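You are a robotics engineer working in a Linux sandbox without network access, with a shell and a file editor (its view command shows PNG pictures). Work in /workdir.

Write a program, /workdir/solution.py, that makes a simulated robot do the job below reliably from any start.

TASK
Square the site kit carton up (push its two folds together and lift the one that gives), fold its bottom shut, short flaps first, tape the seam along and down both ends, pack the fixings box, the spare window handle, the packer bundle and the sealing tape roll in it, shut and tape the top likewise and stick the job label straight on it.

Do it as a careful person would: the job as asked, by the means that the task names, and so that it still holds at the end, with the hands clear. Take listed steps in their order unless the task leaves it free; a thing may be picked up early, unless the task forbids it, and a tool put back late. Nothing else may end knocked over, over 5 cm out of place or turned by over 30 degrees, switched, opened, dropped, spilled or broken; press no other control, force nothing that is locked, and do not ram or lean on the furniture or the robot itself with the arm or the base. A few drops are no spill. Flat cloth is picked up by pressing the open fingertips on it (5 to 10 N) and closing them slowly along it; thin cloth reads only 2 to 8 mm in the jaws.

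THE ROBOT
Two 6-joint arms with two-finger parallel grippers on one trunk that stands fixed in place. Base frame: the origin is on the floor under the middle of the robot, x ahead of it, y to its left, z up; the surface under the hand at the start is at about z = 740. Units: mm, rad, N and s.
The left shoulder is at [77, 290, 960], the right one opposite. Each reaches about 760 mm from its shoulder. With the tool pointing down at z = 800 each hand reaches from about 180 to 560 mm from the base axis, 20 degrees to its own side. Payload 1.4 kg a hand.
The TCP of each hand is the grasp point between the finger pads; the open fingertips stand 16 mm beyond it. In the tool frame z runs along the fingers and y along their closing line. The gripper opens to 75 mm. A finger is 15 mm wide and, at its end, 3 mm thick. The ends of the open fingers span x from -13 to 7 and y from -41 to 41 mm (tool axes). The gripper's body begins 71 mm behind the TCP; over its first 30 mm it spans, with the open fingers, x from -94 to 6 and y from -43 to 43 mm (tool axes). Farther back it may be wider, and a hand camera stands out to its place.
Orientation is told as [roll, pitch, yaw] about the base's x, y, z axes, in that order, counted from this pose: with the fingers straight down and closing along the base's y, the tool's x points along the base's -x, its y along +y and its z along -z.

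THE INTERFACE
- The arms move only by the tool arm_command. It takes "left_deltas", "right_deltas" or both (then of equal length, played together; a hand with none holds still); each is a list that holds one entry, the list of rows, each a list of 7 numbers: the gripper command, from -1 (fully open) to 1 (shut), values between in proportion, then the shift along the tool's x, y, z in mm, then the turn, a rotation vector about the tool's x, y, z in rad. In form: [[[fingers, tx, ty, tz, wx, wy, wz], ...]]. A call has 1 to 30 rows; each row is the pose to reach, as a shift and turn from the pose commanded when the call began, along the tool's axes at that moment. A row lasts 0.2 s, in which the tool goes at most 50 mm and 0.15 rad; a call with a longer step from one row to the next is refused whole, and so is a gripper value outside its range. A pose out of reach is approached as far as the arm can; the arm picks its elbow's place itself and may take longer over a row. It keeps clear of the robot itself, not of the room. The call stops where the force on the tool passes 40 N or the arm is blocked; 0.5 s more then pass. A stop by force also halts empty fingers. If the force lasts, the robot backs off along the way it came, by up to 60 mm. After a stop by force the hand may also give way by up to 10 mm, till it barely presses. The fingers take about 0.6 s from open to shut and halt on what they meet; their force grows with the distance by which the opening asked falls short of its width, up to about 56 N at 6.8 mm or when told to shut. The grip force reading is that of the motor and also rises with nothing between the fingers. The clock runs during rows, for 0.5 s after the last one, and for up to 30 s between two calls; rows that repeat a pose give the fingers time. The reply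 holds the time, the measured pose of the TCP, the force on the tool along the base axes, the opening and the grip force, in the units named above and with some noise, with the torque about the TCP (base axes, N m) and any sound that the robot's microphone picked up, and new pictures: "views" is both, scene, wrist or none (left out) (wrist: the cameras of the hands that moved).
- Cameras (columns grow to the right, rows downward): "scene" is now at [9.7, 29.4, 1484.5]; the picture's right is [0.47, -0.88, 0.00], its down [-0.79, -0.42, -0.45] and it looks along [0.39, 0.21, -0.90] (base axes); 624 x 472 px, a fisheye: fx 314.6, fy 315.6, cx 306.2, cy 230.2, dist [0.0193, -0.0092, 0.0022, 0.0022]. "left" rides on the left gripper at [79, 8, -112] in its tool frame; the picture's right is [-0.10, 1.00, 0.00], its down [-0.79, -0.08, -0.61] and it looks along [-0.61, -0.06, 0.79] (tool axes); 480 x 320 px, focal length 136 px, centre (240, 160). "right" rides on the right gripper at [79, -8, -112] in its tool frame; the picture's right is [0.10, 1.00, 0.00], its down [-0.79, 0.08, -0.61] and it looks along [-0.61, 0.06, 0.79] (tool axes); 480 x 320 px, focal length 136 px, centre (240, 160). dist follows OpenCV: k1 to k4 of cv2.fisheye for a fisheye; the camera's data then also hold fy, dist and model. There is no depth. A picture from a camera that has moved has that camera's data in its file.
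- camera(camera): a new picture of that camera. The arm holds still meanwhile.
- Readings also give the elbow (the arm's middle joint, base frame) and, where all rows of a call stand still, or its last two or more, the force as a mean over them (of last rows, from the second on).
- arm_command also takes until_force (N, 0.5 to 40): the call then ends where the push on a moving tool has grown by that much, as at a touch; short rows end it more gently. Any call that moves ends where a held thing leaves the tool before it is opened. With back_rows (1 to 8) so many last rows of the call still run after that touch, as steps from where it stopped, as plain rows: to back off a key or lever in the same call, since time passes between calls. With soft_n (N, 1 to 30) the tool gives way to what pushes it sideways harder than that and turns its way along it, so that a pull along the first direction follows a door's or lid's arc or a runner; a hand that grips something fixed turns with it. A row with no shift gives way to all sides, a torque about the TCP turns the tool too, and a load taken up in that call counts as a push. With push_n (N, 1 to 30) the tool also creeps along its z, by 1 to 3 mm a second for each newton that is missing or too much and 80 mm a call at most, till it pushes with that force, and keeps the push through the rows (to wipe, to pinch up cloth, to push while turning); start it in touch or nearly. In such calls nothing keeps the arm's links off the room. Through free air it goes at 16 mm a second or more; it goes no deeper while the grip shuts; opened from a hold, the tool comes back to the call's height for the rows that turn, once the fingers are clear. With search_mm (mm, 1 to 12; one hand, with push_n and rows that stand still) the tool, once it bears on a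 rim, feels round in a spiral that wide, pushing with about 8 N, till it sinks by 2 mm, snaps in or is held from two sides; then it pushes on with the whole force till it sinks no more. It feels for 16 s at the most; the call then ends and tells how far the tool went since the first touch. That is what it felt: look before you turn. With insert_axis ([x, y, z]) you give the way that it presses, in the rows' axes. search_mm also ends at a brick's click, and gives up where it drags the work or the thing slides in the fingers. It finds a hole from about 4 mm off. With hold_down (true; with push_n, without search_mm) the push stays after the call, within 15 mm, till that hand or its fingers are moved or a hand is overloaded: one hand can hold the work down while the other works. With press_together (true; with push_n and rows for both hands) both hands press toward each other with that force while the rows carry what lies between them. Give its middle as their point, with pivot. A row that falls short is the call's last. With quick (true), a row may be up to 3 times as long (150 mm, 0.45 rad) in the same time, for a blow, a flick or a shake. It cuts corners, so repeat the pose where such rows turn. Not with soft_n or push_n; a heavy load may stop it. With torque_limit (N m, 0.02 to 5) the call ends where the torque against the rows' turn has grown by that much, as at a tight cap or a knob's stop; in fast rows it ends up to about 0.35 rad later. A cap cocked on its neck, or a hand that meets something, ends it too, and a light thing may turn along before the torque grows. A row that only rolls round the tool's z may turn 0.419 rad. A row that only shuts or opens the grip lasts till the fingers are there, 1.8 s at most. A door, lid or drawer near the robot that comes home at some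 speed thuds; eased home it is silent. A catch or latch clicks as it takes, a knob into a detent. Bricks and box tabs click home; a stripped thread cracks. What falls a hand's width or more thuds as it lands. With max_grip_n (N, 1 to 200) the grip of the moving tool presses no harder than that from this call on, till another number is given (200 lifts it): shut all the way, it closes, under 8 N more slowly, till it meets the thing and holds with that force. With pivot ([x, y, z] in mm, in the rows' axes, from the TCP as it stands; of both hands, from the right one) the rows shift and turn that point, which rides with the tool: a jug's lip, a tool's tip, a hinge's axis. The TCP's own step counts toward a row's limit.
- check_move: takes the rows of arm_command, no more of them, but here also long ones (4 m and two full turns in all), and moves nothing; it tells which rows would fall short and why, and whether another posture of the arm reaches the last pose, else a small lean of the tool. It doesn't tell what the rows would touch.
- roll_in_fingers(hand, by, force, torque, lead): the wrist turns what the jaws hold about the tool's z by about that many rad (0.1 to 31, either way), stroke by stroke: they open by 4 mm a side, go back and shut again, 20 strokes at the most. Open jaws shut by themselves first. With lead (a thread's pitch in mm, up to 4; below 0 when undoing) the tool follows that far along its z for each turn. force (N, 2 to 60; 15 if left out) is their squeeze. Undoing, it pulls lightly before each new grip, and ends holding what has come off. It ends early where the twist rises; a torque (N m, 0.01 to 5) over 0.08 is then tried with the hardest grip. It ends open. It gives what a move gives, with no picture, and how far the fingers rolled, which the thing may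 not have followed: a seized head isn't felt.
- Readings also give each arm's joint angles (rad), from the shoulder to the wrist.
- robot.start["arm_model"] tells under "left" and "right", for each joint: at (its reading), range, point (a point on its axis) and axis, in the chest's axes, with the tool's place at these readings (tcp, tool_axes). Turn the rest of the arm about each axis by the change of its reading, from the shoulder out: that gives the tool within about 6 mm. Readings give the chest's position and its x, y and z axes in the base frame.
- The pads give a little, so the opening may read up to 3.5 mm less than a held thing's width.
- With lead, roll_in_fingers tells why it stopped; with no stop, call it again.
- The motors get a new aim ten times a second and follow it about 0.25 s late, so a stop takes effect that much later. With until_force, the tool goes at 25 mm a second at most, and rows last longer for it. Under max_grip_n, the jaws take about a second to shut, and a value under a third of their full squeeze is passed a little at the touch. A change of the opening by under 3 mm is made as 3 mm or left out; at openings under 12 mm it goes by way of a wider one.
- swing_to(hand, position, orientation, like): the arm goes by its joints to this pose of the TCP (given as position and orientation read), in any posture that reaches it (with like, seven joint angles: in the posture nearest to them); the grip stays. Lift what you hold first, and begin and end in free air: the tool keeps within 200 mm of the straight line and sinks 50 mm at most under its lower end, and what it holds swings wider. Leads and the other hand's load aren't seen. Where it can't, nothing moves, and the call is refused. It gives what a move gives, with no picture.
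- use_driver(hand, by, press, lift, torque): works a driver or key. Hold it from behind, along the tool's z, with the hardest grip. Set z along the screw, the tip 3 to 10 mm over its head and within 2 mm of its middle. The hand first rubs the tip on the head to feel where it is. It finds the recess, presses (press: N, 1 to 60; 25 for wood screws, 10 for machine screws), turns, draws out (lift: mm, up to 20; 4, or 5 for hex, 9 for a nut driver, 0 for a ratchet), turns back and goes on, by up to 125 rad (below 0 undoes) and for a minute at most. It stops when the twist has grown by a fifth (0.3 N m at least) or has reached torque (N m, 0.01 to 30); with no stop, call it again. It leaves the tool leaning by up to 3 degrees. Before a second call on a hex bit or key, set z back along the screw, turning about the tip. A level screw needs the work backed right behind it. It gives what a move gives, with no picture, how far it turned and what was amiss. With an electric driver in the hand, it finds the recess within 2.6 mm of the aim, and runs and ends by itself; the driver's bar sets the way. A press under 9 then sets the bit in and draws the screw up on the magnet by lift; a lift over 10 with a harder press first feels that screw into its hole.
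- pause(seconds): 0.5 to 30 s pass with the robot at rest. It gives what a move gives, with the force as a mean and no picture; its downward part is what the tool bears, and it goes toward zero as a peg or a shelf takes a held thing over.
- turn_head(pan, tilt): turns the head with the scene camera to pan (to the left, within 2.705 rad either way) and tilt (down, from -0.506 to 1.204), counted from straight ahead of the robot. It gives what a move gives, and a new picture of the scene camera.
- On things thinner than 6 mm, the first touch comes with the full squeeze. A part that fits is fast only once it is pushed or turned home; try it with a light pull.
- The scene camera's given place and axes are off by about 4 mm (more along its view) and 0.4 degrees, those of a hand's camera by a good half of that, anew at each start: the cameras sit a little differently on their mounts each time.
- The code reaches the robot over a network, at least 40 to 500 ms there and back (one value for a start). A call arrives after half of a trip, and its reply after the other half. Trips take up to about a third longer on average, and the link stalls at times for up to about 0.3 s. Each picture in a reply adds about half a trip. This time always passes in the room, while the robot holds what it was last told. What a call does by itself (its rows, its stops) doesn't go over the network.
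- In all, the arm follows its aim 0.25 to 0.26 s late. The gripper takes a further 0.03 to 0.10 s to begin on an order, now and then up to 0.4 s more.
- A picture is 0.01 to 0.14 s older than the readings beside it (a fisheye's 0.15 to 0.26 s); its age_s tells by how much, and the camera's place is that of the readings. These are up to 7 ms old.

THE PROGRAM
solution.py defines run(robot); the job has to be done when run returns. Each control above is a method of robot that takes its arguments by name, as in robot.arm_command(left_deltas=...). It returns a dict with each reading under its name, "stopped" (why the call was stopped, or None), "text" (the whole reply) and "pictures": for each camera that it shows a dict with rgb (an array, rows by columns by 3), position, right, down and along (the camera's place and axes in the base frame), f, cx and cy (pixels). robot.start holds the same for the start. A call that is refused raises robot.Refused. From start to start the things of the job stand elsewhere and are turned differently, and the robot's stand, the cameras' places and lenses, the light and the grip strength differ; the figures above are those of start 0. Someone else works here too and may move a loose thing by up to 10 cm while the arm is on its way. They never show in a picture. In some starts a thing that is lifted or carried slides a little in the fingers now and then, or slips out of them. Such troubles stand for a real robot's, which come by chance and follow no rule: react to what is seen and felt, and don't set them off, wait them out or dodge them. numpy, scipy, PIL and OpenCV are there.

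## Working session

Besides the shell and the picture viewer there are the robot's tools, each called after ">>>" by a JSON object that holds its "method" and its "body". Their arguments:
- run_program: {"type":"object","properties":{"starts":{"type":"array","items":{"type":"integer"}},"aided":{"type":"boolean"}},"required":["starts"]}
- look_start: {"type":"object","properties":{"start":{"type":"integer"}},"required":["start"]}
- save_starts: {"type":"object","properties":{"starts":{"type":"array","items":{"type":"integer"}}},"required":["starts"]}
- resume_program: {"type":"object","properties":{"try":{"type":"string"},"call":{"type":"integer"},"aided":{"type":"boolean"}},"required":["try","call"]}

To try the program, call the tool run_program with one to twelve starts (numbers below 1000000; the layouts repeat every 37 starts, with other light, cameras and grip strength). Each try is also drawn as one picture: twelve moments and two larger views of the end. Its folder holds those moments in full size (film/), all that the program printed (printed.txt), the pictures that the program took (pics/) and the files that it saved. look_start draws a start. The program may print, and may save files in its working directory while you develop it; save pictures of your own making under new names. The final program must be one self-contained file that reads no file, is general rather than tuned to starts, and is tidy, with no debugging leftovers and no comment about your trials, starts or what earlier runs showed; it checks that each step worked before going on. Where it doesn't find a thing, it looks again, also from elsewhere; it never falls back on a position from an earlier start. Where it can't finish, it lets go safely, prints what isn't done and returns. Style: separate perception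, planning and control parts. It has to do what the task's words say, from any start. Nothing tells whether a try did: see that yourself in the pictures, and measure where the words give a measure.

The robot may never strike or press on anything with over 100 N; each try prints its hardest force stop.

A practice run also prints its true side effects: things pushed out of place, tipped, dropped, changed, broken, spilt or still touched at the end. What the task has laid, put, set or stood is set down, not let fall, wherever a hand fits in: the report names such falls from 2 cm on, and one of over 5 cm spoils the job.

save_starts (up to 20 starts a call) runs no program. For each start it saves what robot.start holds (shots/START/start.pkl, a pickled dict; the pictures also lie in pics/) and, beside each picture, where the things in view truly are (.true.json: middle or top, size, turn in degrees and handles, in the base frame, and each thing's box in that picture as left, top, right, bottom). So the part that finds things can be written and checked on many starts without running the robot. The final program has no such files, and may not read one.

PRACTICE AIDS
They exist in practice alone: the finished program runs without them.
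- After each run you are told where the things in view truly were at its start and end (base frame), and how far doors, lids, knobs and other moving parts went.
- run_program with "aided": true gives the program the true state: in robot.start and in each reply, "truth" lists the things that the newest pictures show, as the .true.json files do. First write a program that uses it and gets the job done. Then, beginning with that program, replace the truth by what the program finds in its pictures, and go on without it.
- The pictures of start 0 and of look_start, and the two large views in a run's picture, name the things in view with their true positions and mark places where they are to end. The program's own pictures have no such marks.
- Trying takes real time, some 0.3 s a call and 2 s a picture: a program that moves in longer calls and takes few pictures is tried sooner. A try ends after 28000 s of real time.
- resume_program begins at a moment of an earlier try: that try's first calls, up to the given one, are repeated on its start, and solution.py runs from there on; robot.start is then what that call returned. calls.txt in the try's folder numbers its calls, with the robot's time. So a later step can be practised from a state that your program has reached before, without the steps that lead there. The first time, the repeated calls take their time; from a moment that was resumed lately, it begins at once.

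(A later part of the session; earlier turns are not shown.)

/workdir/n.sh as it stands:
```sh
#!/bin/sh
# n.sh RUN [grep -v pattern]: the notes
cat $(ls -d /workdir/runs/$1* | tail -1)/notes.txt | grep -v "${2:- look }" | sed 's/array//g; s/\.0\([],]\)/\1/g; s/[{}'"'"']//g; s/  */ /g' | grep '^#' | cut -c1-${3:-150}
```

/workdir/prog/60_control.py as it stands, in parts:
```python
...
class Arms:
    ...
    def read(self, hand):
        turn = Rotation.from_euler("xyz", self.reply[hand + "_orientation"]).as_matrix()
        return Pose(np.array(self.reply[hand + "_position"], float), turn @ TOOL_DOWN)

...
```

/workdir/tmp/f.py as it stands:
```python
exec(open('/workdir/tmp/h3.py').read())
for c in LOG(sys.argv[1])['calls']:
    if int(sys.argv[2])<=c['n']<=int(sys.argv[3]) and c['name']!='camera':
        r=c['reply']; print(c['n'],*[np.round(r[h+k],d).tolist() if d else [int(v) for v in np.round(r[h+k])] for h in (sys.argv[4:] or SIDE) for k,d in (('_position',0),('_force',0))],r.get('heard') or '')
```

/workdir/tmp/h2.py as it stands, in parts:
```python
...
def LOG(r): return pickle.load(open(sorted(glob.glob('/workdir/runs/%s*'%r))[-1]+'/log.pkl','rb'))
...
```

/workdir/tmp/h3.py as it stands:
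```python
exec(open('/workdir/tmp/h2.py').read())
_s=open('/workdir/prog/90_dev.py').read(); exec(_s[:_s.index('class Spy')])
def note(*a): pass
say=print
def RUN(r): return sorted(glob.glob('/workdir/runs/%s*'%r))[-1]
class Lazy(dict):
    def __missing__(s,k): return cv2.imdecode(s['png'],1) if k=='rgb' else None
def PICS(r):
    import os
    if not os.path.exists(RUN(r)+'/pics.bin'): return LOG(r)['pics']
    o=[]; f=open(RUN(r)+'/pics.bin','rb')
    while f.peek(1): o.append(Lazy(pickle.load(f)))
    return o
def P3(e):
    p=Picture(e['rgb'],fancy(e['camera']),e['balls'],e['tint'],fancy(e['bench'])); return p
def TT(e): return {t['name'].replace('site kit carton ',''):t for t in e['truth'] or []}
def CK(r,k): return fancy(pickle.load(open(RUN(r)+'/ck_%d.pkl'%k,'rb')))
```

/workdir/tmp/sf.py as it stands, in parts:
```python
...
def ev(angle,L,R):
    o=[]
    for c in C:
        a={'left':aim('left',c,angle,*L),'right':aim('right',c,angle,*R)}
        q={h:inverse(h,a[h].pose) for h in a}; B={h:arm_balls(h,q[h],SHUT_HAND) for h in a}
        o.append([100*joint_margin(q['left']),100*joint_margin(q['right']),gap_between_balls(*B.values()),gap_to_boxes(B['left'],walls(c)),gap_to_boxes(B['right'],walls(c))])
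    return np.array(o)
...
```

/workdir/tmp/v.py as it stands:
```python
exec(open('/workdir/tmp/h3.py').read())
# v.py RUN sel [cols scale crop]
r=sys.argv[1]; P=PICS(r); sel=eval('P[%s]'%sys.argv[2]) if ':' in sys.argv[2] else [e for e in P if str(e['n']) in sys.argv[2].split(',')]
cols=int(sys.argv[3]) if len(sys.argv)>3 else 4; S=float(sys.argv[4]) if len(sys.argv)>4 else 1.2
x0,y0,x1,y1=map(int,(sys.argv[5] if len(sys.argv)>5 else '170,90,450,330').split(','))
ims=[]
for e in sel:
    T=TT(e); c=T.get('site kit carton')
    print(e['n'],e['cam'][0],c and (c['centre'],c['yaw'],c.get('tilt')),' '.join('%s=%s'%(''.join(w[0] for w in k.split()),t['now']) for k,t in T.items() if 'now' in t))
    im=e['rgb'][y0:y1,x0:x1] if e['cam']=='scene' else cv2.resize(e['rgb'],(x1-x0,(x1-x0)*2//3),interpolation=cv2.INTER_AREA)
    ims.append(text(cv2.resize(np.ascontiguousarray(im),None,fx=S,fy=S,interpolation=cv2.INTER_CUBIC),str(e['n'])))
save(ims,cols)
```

```bash
cd /workdir; cat > tmp/s1.py <<'E'
exec(open('/workdir/tmp/h3.py').read())
for d in sorted(glob.glob('/workdir/runs/081*')):
    r=d.split('/')[-1]; L=LOG(r); N=L['notes']; k=[i for i,x in enumerate(N) if ' shift ' in x][0]
    print(r[9:],' | '.join(x.split(' ',1)[1] for x in N[k:k+9] if any(w in x for w in ('shift','pinch','follow','TROUB'))).replace("{'left': ",'')[:170])
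E
python3 tmp/s1.py;  ./n.sh 081_start311 "find (fix|win|pack|seal|tape|label)|scores|look" 130 | awk -F'[# ]' '$2>=150 && $2<=195'; python3 tmp/f.py 081_start311 168 172 left | cut -c1-170
```

```text
299 shift 2.12 [406 -20 -90] (52, 30) | follow [5.0, -3.0, 13.0]} | pinch 2.90 | follow [4.0, -3.0, 8.0]} | follow [4.0, -1.0, 3.0]}
300 shift 2.47 [405 -20 -90] (52, 24) | follow [-4.0, 1.0, -15.0]} | pinch 3.10 | follow [2.0, -1.0, -2.0]} | follow [5.0, -2.0, 2.0]}
302 shift 2.17 [403 -20 -90] (52, 16) | follow [-5.0, 3.0, -21.0]} | pinch 33.10 | TROUBLE the flap is not in the jaws
304 shift 0.42 [360  40 -50] (15, 30) | follow [-1.0, 6.0, -3.0]} | pinch 3.10 | follow [-6.0, 4.0, 10.0]} | follow [5.0, -0.0, 7.0]}
305 shift 1.31 [375 -20 -90] (42, 24) | follow [-5.0, 0.0, -15.0]} | pinch 2.90 | follow [2.0, -3.0, -2.0]} | follow [4.0, -3.0, -0.0]}
306 shift 1.55 [409 -20 -90] (52, 16) | follow [-3.0, 0.0, -13.0]} | pinch 3.00 | follow [2.0, 0.0, -1.0]} | follow [4.0, -2.0, 1.0]}
308 shift 2.28 [405 -20 -90] (52, 24) | follow [-5.0, 2.0, -20.0]} | pinch 33.60 | TROUBLE the flap is not in the jaws
310 shift 1.25 [390 -20 -90] (42, 30) | follow [-2.0, -1.0, -8.0]} | pinch 2.90 | follow [-0.0, 1.0, -5.0]} | follow [3.0, -0.0, -0.0]}
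311 shift 2.56 [436 -20 -80] (52, 16) | follow [-6.0, 2.0, -23.0]} | pinch 33.30 | TROUBLE the flap is not in the jaws
318 shift 2.12 [410 -20 -90] (52, 24) | follow [-5.0, 1.0, -18.0]} | pinch 31.80 | TROUBLE the flap is not in the jaws
325 shift 1.67 [405 -20 -90] (52, 30) | follow [2.0, -2.0, -1.0]} | pinch 2.90 | follow [1.0, -2.0, 1.0]} | follow [3.0, -2.0, 2.0]}
327 shift 0.55 [375   0 -80] (30, 30) | follow [1.0, 1.0, -11.0]} | pinch 2.70 | follow [2.0, 2.0, -6.0]} | follow [4.0, 1.0, -3.0]}
#150 follow left: [-1, -5, 3], right: [0, 7, 4]
#151 follow left: [0, 5, -2], right: [9, -6, 3]
#151 span 321.76
#151 span 321.76
#152 follow left: [-0, 6, -2], right: [-6, 13, -11]
#154 follow left: [-4, -1, -13], right: [-10, -3, -9]
#156 follow right: [-1, 3, -12]
#159 find carton 0 [ 503.8 -182.8 -92. ] [88.9] 1.00 0.27 153 0
#159 find carton 0 [ 503.5 -181.4 -91.9] [2.] 1.00 0.16 154 0
#159 find carton 130 [ 506. -129.8 -91.9] [92.] 0.8537264 0.88 154 0
#159 find carton 130 [509.2 -28.7 -92.8] [2.] 0.7330409 0.31 160 0
#159 look [(leaf, [834, -241, -6]), (cart, [506, -130, -92]), (tape, [628, -609, 24]), (labe, [718, 74, 6]), (fixi, [419, 386, 7])
#159 == 2 square the carton up cpu 1.56 clock 358.30
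#160 find carton 0 [ 505.9 -130. -91.9] [92.1] 1.00 0.90 154 0
#160 look [(leaf, [834, -241, -6]), (cart, [506, -130, -92]), (tape, [628, -609, 24]), (labe, [718, 74, 7]), (fixi, [419, 386, 7])
#161 find carton 0 [ 506. -130.3 -92. ] [92.2] 1.00 0.91 154 0
#161 look [(leaf, [834, -241, -6]), (cart, [506, -130, -92]), (tape, [628, -609, 24]), (labe, [719, 74, 6]), (fixi, [419, 386, 7])
#161 shift 2.56 [436 -20 -80] (52, 16)
#165 confirm carton [ 1.3 -0.4 -0.1] [92.3] 0.89 123
#171 follow left: [-6, 2, -23]
#172 pinch 33.30
#172 TROUBLE the flap is not in the jaws
#178 find carton 0 [423.3 -9.8 -83.6] [ 0. -1.2 0.4 0. ] 1.00 0.33 133 0
#178 find carton 0 [ 506.5 -130.8 -92.2] [91.7] 1.00 0.03 154 0
#178 find carton 130 [406.8 -1.3 -71.1] [ 0.1 -0.2 -0.7 -0.1] 0.8098936 0.64 157 0
#178 find carton 130 [468.8 5.9 -63.1] [87.8] 0.81644267 0.42 134 0
#178 look [(leaf, [834, -241, -6]), (cart, [407, -1, -71]), (tape, [628, -609, 24]), (labe, [718, 73, 6]), (fixi, [419, 386, 7]), 
#179 find carton 0 [406.5 -1.7 -71.1] [ 0.2 -0.4 -1.2 -0.2] 1.00 0.65 157 0
#179 find carton 130 [406.2 -1.8 -71.1] [ 0.2 -0.4 -1.4 -0.2] 0.82435167 0.65 157 0
#179 look [(leaf, [834, -241, -6]), (cart, [406, -2, -71]), (tape, [628, -608, 24]), (labe, [717, 74, 7]), (fixi, [419, 386, 7]), 
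#179 == 3 turn its bottom up cpu 1.67 clock 404.10
#180 find carton 0 [406.5 -2.1 -71.3] [ 0.2 -1. -1.5 -0.3] 1.00 0.66 157 0
#180 find carton 130 [406.2 -2.2 -71.2] [ 0.2 -1. -1.6 -0.3] 0.824052 0.66 157 0
#180 look [(leaf, [834, -241, -6]), (cart, [406, -2, -71]), (tape, [628, -608, 24]), (labe, [718, 74, 6]), (fixi, [419, 386, 7]), 
#180 shift 4.28 [436 -20 -90] (30, 0)
#183 confirm carton [-1.2 -0.4 0.1] [ 0.4 -1.4 -1.5 -0.3] 0.65 89
#190 follow left: [-1, 3, 1]
#191 pinch 0.00
#191 TROUBLE the flap is not in the jaws
#195 find carton 0 [418.8 -15.8 -88.6] [ 0.4 -1.9 -0.9 -0.5] 1.00 0.39 136 0
#195 find carton 0 [406.4 -2.3 -71.1] [ 0.3 -1.3 -1.7 -0.3] 1.00 0.66 157 0
#195 find carton 130 [406.1 -2.3 -71.2] [ 0.3 -1.3 -1.9 -0.3] 0.8115678 0.66 157 0
#195 find carton 130 [406.2 -2.4 -71.1] [ 0.3 -1.3 -1.8 -0.3] 0.82676506 0.66 157 0
#195 look [(leaf, [834, -241, -6]), (cart, [406, -2, -71]), (tape, [628, -609, 24]), (labe, [717, 73, 6]), (fixi, [419, 386, 7]), 
#195 shift 4.28 [436 -20 -90] (30, 0)
168 [350, -129, 920] [-2, 1, 1] 
169 [398, -132, 912] [-1, 1, 0] 
170 [399, -131, 907] [-1, 1, 2] 
171 [448, -132, 944] [-1, -1, -1] 
172 [448, -132, 944] [-1, 0, -1] 
```

```bash
cd /workdir; ./n.sh 081_start305 "find (fix|win|pack|seal|tape|label)|scores|look|follow" 110 | awk -F'[# ]' '$2>=590 && $2<=630' | cut -c1-100; ./n.sh 081_start306 "find (fix|win|pack|seal|tape|label)|scores|look" 110 | awk -F'[# ]' '$2>=580 && $2<=612' | cut -c1-100; python3 tmp/v.py 081_start306 0:0 >/dev/null 2>&1; python3 - <<'E'
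exec(open('/workdir/tmp/h3.py').read())
for r,a,b in (('081_start305',600,630),('081_start306',590,616),('081_start304',600,700)):
    print(r,[e['n'] for e in PICS(r) if a<=e['n']<=b])
E
```

```text
#590 == 11 pack the sealing tape roll cpu 0.74 clock 1434.60
#593 find carton 0 [380.5 -39.9 -19.9] [ 0.6 -2.2 1.3 1.3] 1.00 0.98 170 0
#593 look [(leaf, [836, -190, 0]), (cart, [381, -40, -20]), (labe, [559, 97, -7]), (tape, [450, -573
#593 shift 0.88 [450 -60 -24] (0, left: 80, right: 65)
#597 confirm carton [0.6 0.3 0.1] [ 0.9 -2.6 0.5 1.1] 0.98 170
#598 follow left: [-1, -4, 3], right: [-2, 2, 2]
#598 spread -4.42
#599 follow left: [-4, -2, 3], right: [-3, 3, 3]
#599 spread -5.24
#600 follow left: [-4, -3, 3], right: [-3, 4, 3]
#600 spread -6.46
#601 follow left: [-4, -2, 3], right: [-2, 4, 2]
#602 follow left: [2, -2, 3], right: [2, 2, -2]
#606 find carton 0 [449.5 -57.8 -23.3] [ 0.4 -2.5 1.3 1.3] 1.00 0.96 150 0
#606 find carton 0 [387.1 -30.6 -24.7] [ 0.6 -2.2 0.8 1.1] 1.00 0.38 142 0
#606 look [(leaf, [836, -190, 0]), (cart, [449, -58, -23]), (labe, [559, 97, -8]), (tape, [450, -574
#610 confirm carton [ 1.1 -0.8 0.3] [ 1.1 -2.5 2. 1.4] 0.94 104
#611 follow left: [8, -5, 11], right: [-4, -1, -9]
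#611 bend -2.52 [2.5 2.5] [-9.3 -3. ]
#612 follow left: [-0, -0, 4], right: [-0, -5, -9]
#612 bend 9.53 [1.5 2.1] [0.8 0.4]
#613 follow left: [-7, 3, -1], right: [5, -11, -7]
#614 bend 21.57 [1.6 2.1] [6.3 5.4]
#615 follow left: [-6, 3, -2], right: [4, -10, -8]
#615 bend 21.57 [2.5 2.9] [5.3 3.9]
#616 follow left: [-5, 2, -1], right: [3, -10, -8]
#616 bend 21.57 [3.3 3.5] [4.6 2.8]
#617 follow left: [-13, 6, -8], right: [9, -16, -5]
#618 bend 33.61 [3.9 3.9] [7.6 9.5]
#619 follow left: [-13, 6, -9], right: [5, -13, -7]
#619 bend 33.61 [5. 5.2] [6.9 4.6]
#620 follow left: [-11, 6, -9], right: [1, -12, -8]
#620 bend 33.61 [6. 5.9] [5. 0.]
#621 follow left: [-19, 11, -14], right: [-2, -12, -9]
#622 bend 45.66 [6.7 5.9] [ 5.1 -4.6]
#623 follow left: [-19, 12, -14], right: [-2, -11, -9]
#623 bend 45.66 [7.4 5.2] [ 5. -4.8]
#624 follow left: [0, -1, -4], right: [0, 2, 5]
#624 TROUBLE the short flaps do not go down
#630 find carton 0 [448.6 -57. -23.3] [85. 85. 1. 1.1] 1.00 0.80 159 0
#630 find carton 0 [448.6 -56.9 -23.4] [ 0.4 -2.5 1.4 0.8] 1.00 0.80 150 0
#630 look [(leaf, [836, -190, 0]), (cart, [449, -57, -23]), (labe, [559, 97, -7]), (tape, [450, -573
#586 set 52.90 [ 0.4 0.9 -2.8]
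#588 == 11 pack the sealing tape roll cpu 0.72 clock 1378.30
#590 find carton 0 [397.9 59. -20.2] [ 2.5 -0.4 4.2 1.8] 1.00 0.97 120 0
#590 look [(leaf, [803, -302, 0]), (cart, [398, 59, -20]), (labe, [704, 165, -12]), (tape, [490, -52
#595 confirm carton [-0.2 0.1 -0. ] [ 2.3 -0.4 4.3 1.7] 0.98 94
#596 follow left: [6, -3, 6], right: [-6, -1, -10]
#596 bend -0.41 [2.5 2.5] [-7.2 -5. ]
#597 follow left: [-2, -0, -2], right: [1, -5, -9]
#597 bend 11.46 [1.5 1.8] [0.9 1.1]
#598 follow left: [-10, 4, -8], right: [6, -9, -8]
#599 bend 23.33 [1.6 2. ] [6.8 5.4]
#600 follow left: [-9, 3, -7], right: [6, -9, -8]
#600 bend 23.33 [2.6 2.7] [5.7 4.5]
#601 follow left: [-7, 4, -6], right: [5, -9, -8]
#601 bend 23.33 [3.4 3.4] [4.9 4.1]
#602 follow left: [-16, 9, -13], right: [11, -13, -5]
#603 bend 35.19 [4.1 4. ] [7.4 9.3]
#604 follow left: [-16, 9, -13], right: [6, -11, -7]
#604 bend 35.19 [5.2 5.3] [7.3 3.9]
#605 follow left: [-16, 9, -14], right: [3, -10, -8]
#605 bend 35.19 [6.2 5.8] [6.7 0.6]
#606 follow left: [-16, 9, -14], right: [2, -10, -8]
#607 bend 35.19 [7.2 5.9] [ 6.2 -0.1]
#608 follow left: [-14, 8, -14], right: [2, -10, -8]
#608 bend 35.19 [8.1 5.9] [ 4.9 -0.1]
#609 follow left: [-26, 16, -22], right: [-2, -9, -6]
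#609 bend 47.06 [8.8 5.9] [ 4.3 -4.1]
#610 follow left: [0, -0, -1], right: [-5, -3, 2]
#611 TROUBLE the short flaps do not go down
081_start305 [606, 610, 614, 618, 622, 630]
081_start306 [590, 595, 599, 603, 607, 611, 616]
081_start304 [605, 633, 634, 637, 649, 662, 664, 666, 668, 669, 672, 684, 697]
```

```bash
cd /workdir; python3 tmp/v.py 081_start306 595,599,603,607,611,616 3 2.2 160,130,400,330 >/dev/null; for r in 299 300 302 318 325; do echo $r; ./n.sh 081_start$r | awk '/== 11 pack/{f=1} f&&/ bend /{print $3,$4,$5,$6,$7,$8,$9}' | head -14 | tr '\n' ';' | sed 's/\[ /[/g; s/  */ /g' | cut -c1-420; echo; done
```

```text
299
-1.16 [2.5 2.5] [-6.5 -5.3] ;10.77 [1.6 1.7] [1.8 2. ] ;22.70 [1.8 2. ] [6.1 5.4] ;22.70 [2.7 2.8] [5.6 4.6] ;22.70 [3.5 3.5] [4.2 3.8] ;34.63 [4.1 4. ] [8.1 8.1] ;34.63 [5.2 5.2] [6. 4.1] ;34.63 [6.1 5.8] [5.1 -0.1] ;34.63 [6.8 5.7] [3.7 -0.2] ;46.56 [7.4 5.7] [-0. -1.8] ;58.49 [7.4 5.5] [-0.9 -0.2] ;70.42 [7.2 5.4] [-1.8 -3.3] ;82.35 [7. 5.] [-1.8 -3.1] ;94.28 [6.7 4.5] [-3.2 -4.4] ;

300
-2.57 [2.5 2.5] [-7.7 -4.5] ;9.47 [1.5 1.9] [0.8 0.8] ;21.52 [1.6 2. ] [7.4 4.6] ;21.52 [2.7 2.6] [7. 3.1] ;21.52 [3.7 3.1] [5.4 2.6] ;21.52 [4.4 3.4] [4.9 2. ] ;33.57 [5.1 3.7] [7.5 8.7] ;33.57 [6.2 5. ] [6. 5.1] ;33.57 [7.1 5.7] [4. 3.6] ;45.62 [7.6 6.2] [-0.3 -5. ] ;57.67 [7.6 5.5] [-2.8 -1.1] ;69.71 [7.2 5.3] [-1.1 -4.5] ;81.76 [7.1 4.7] [-2. -3.4] ;93.81 [6.8 4.2] [-3.1 -3.3] ;

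302
-1.04 [2.5 2.5] [-5.7 -4.4] ;10.88 [1.7 1.9] [1.9 1.4] ;22.80 [2. 2.1] [6.8 5.1] ;22.80 [2.9 2.8] [5.9 3.9] ;22.80 [3.8 3.4] [5.3 3.6] ;22.80 [4.5 3.9] [4.3 3.4] ;34.72 [5.1 4.3] [3.8 7.3] ;34.72 [5.7 5.4] [3.1 2.8] ;46.64 [6.1 5.8] [1.9 -3.3] ;58.56 [6.4 5.3] [-0.9 -2.5] ;70.48 [6.3 5. ] [-0.8 -1.6] ;82.40 [6.2 4.7] [-0.7 -1.8] ;94.32 [6.1 4.5] [-2.1 -1.6] ;106.24 [5.8 4.2] [-1.9 -2.4] ;

318
-3.05 [2.5 2.5] [-9.3 -7.7] ;9.04 [1.5 1.5] [1.4 0.4] ;21.13 [1.7 1.6] [7.2 4. ] ;21.13 [2.7 2.1] [6.3 2.5] ;21.13 [3.6 2.5] [4.7 2. ] ;33.22 [4.3 2.8] [9.2 8.5] ;33.22 [5.6 4. ] [7.6 7.1] ;33.22 [6.7 5. ] [6.7 4.5] ;33.22 [7.7 5.7] [3.6 0. ] ;45.30 [8.2 5.7] [-0.2 -2.4] ;57.39 [8.2 5.3] [-3.7 -1.7] ;69.48 [7.6 5.1] [-0.3 2.1] ;81.56 [7.6 5.4] [-2.1 -3.1] ;93.65 [7.3 4.9] [-4.6 -4. ] ;

325
-1.33 [2.5 2.5] [-7.8 -4.2] ;10.62 [1.5 1.9] [0.7 1.9] ;22.56 [1.6 2.2] [6.4 4.3] ;22.56 [2.5 2.8] [5.7 3.7] ;22.56 [3.3 3.3] [5.2 3.3] ;22.56 [4.1 3.8] [4. 3.1] ;34.51 [4.6 4.2] [6.9 7.6] ;34.51 [5.6 5.3] [5. 4.4] ;46.45 [6.3 5.9] [2.8 1.2] ;58.39 [6.7 6.1] [0.2 -3.6] ;70.34 [6.8 5.6] [-1.1 -5.2] ;82.28 [6.6 4.9] [-0.4 -2.2] ;94.22 [6.6 4.5] [-1.3 -2.8] ;106.17 [6.4 4.1] [-2.7 -4.3] ;
```

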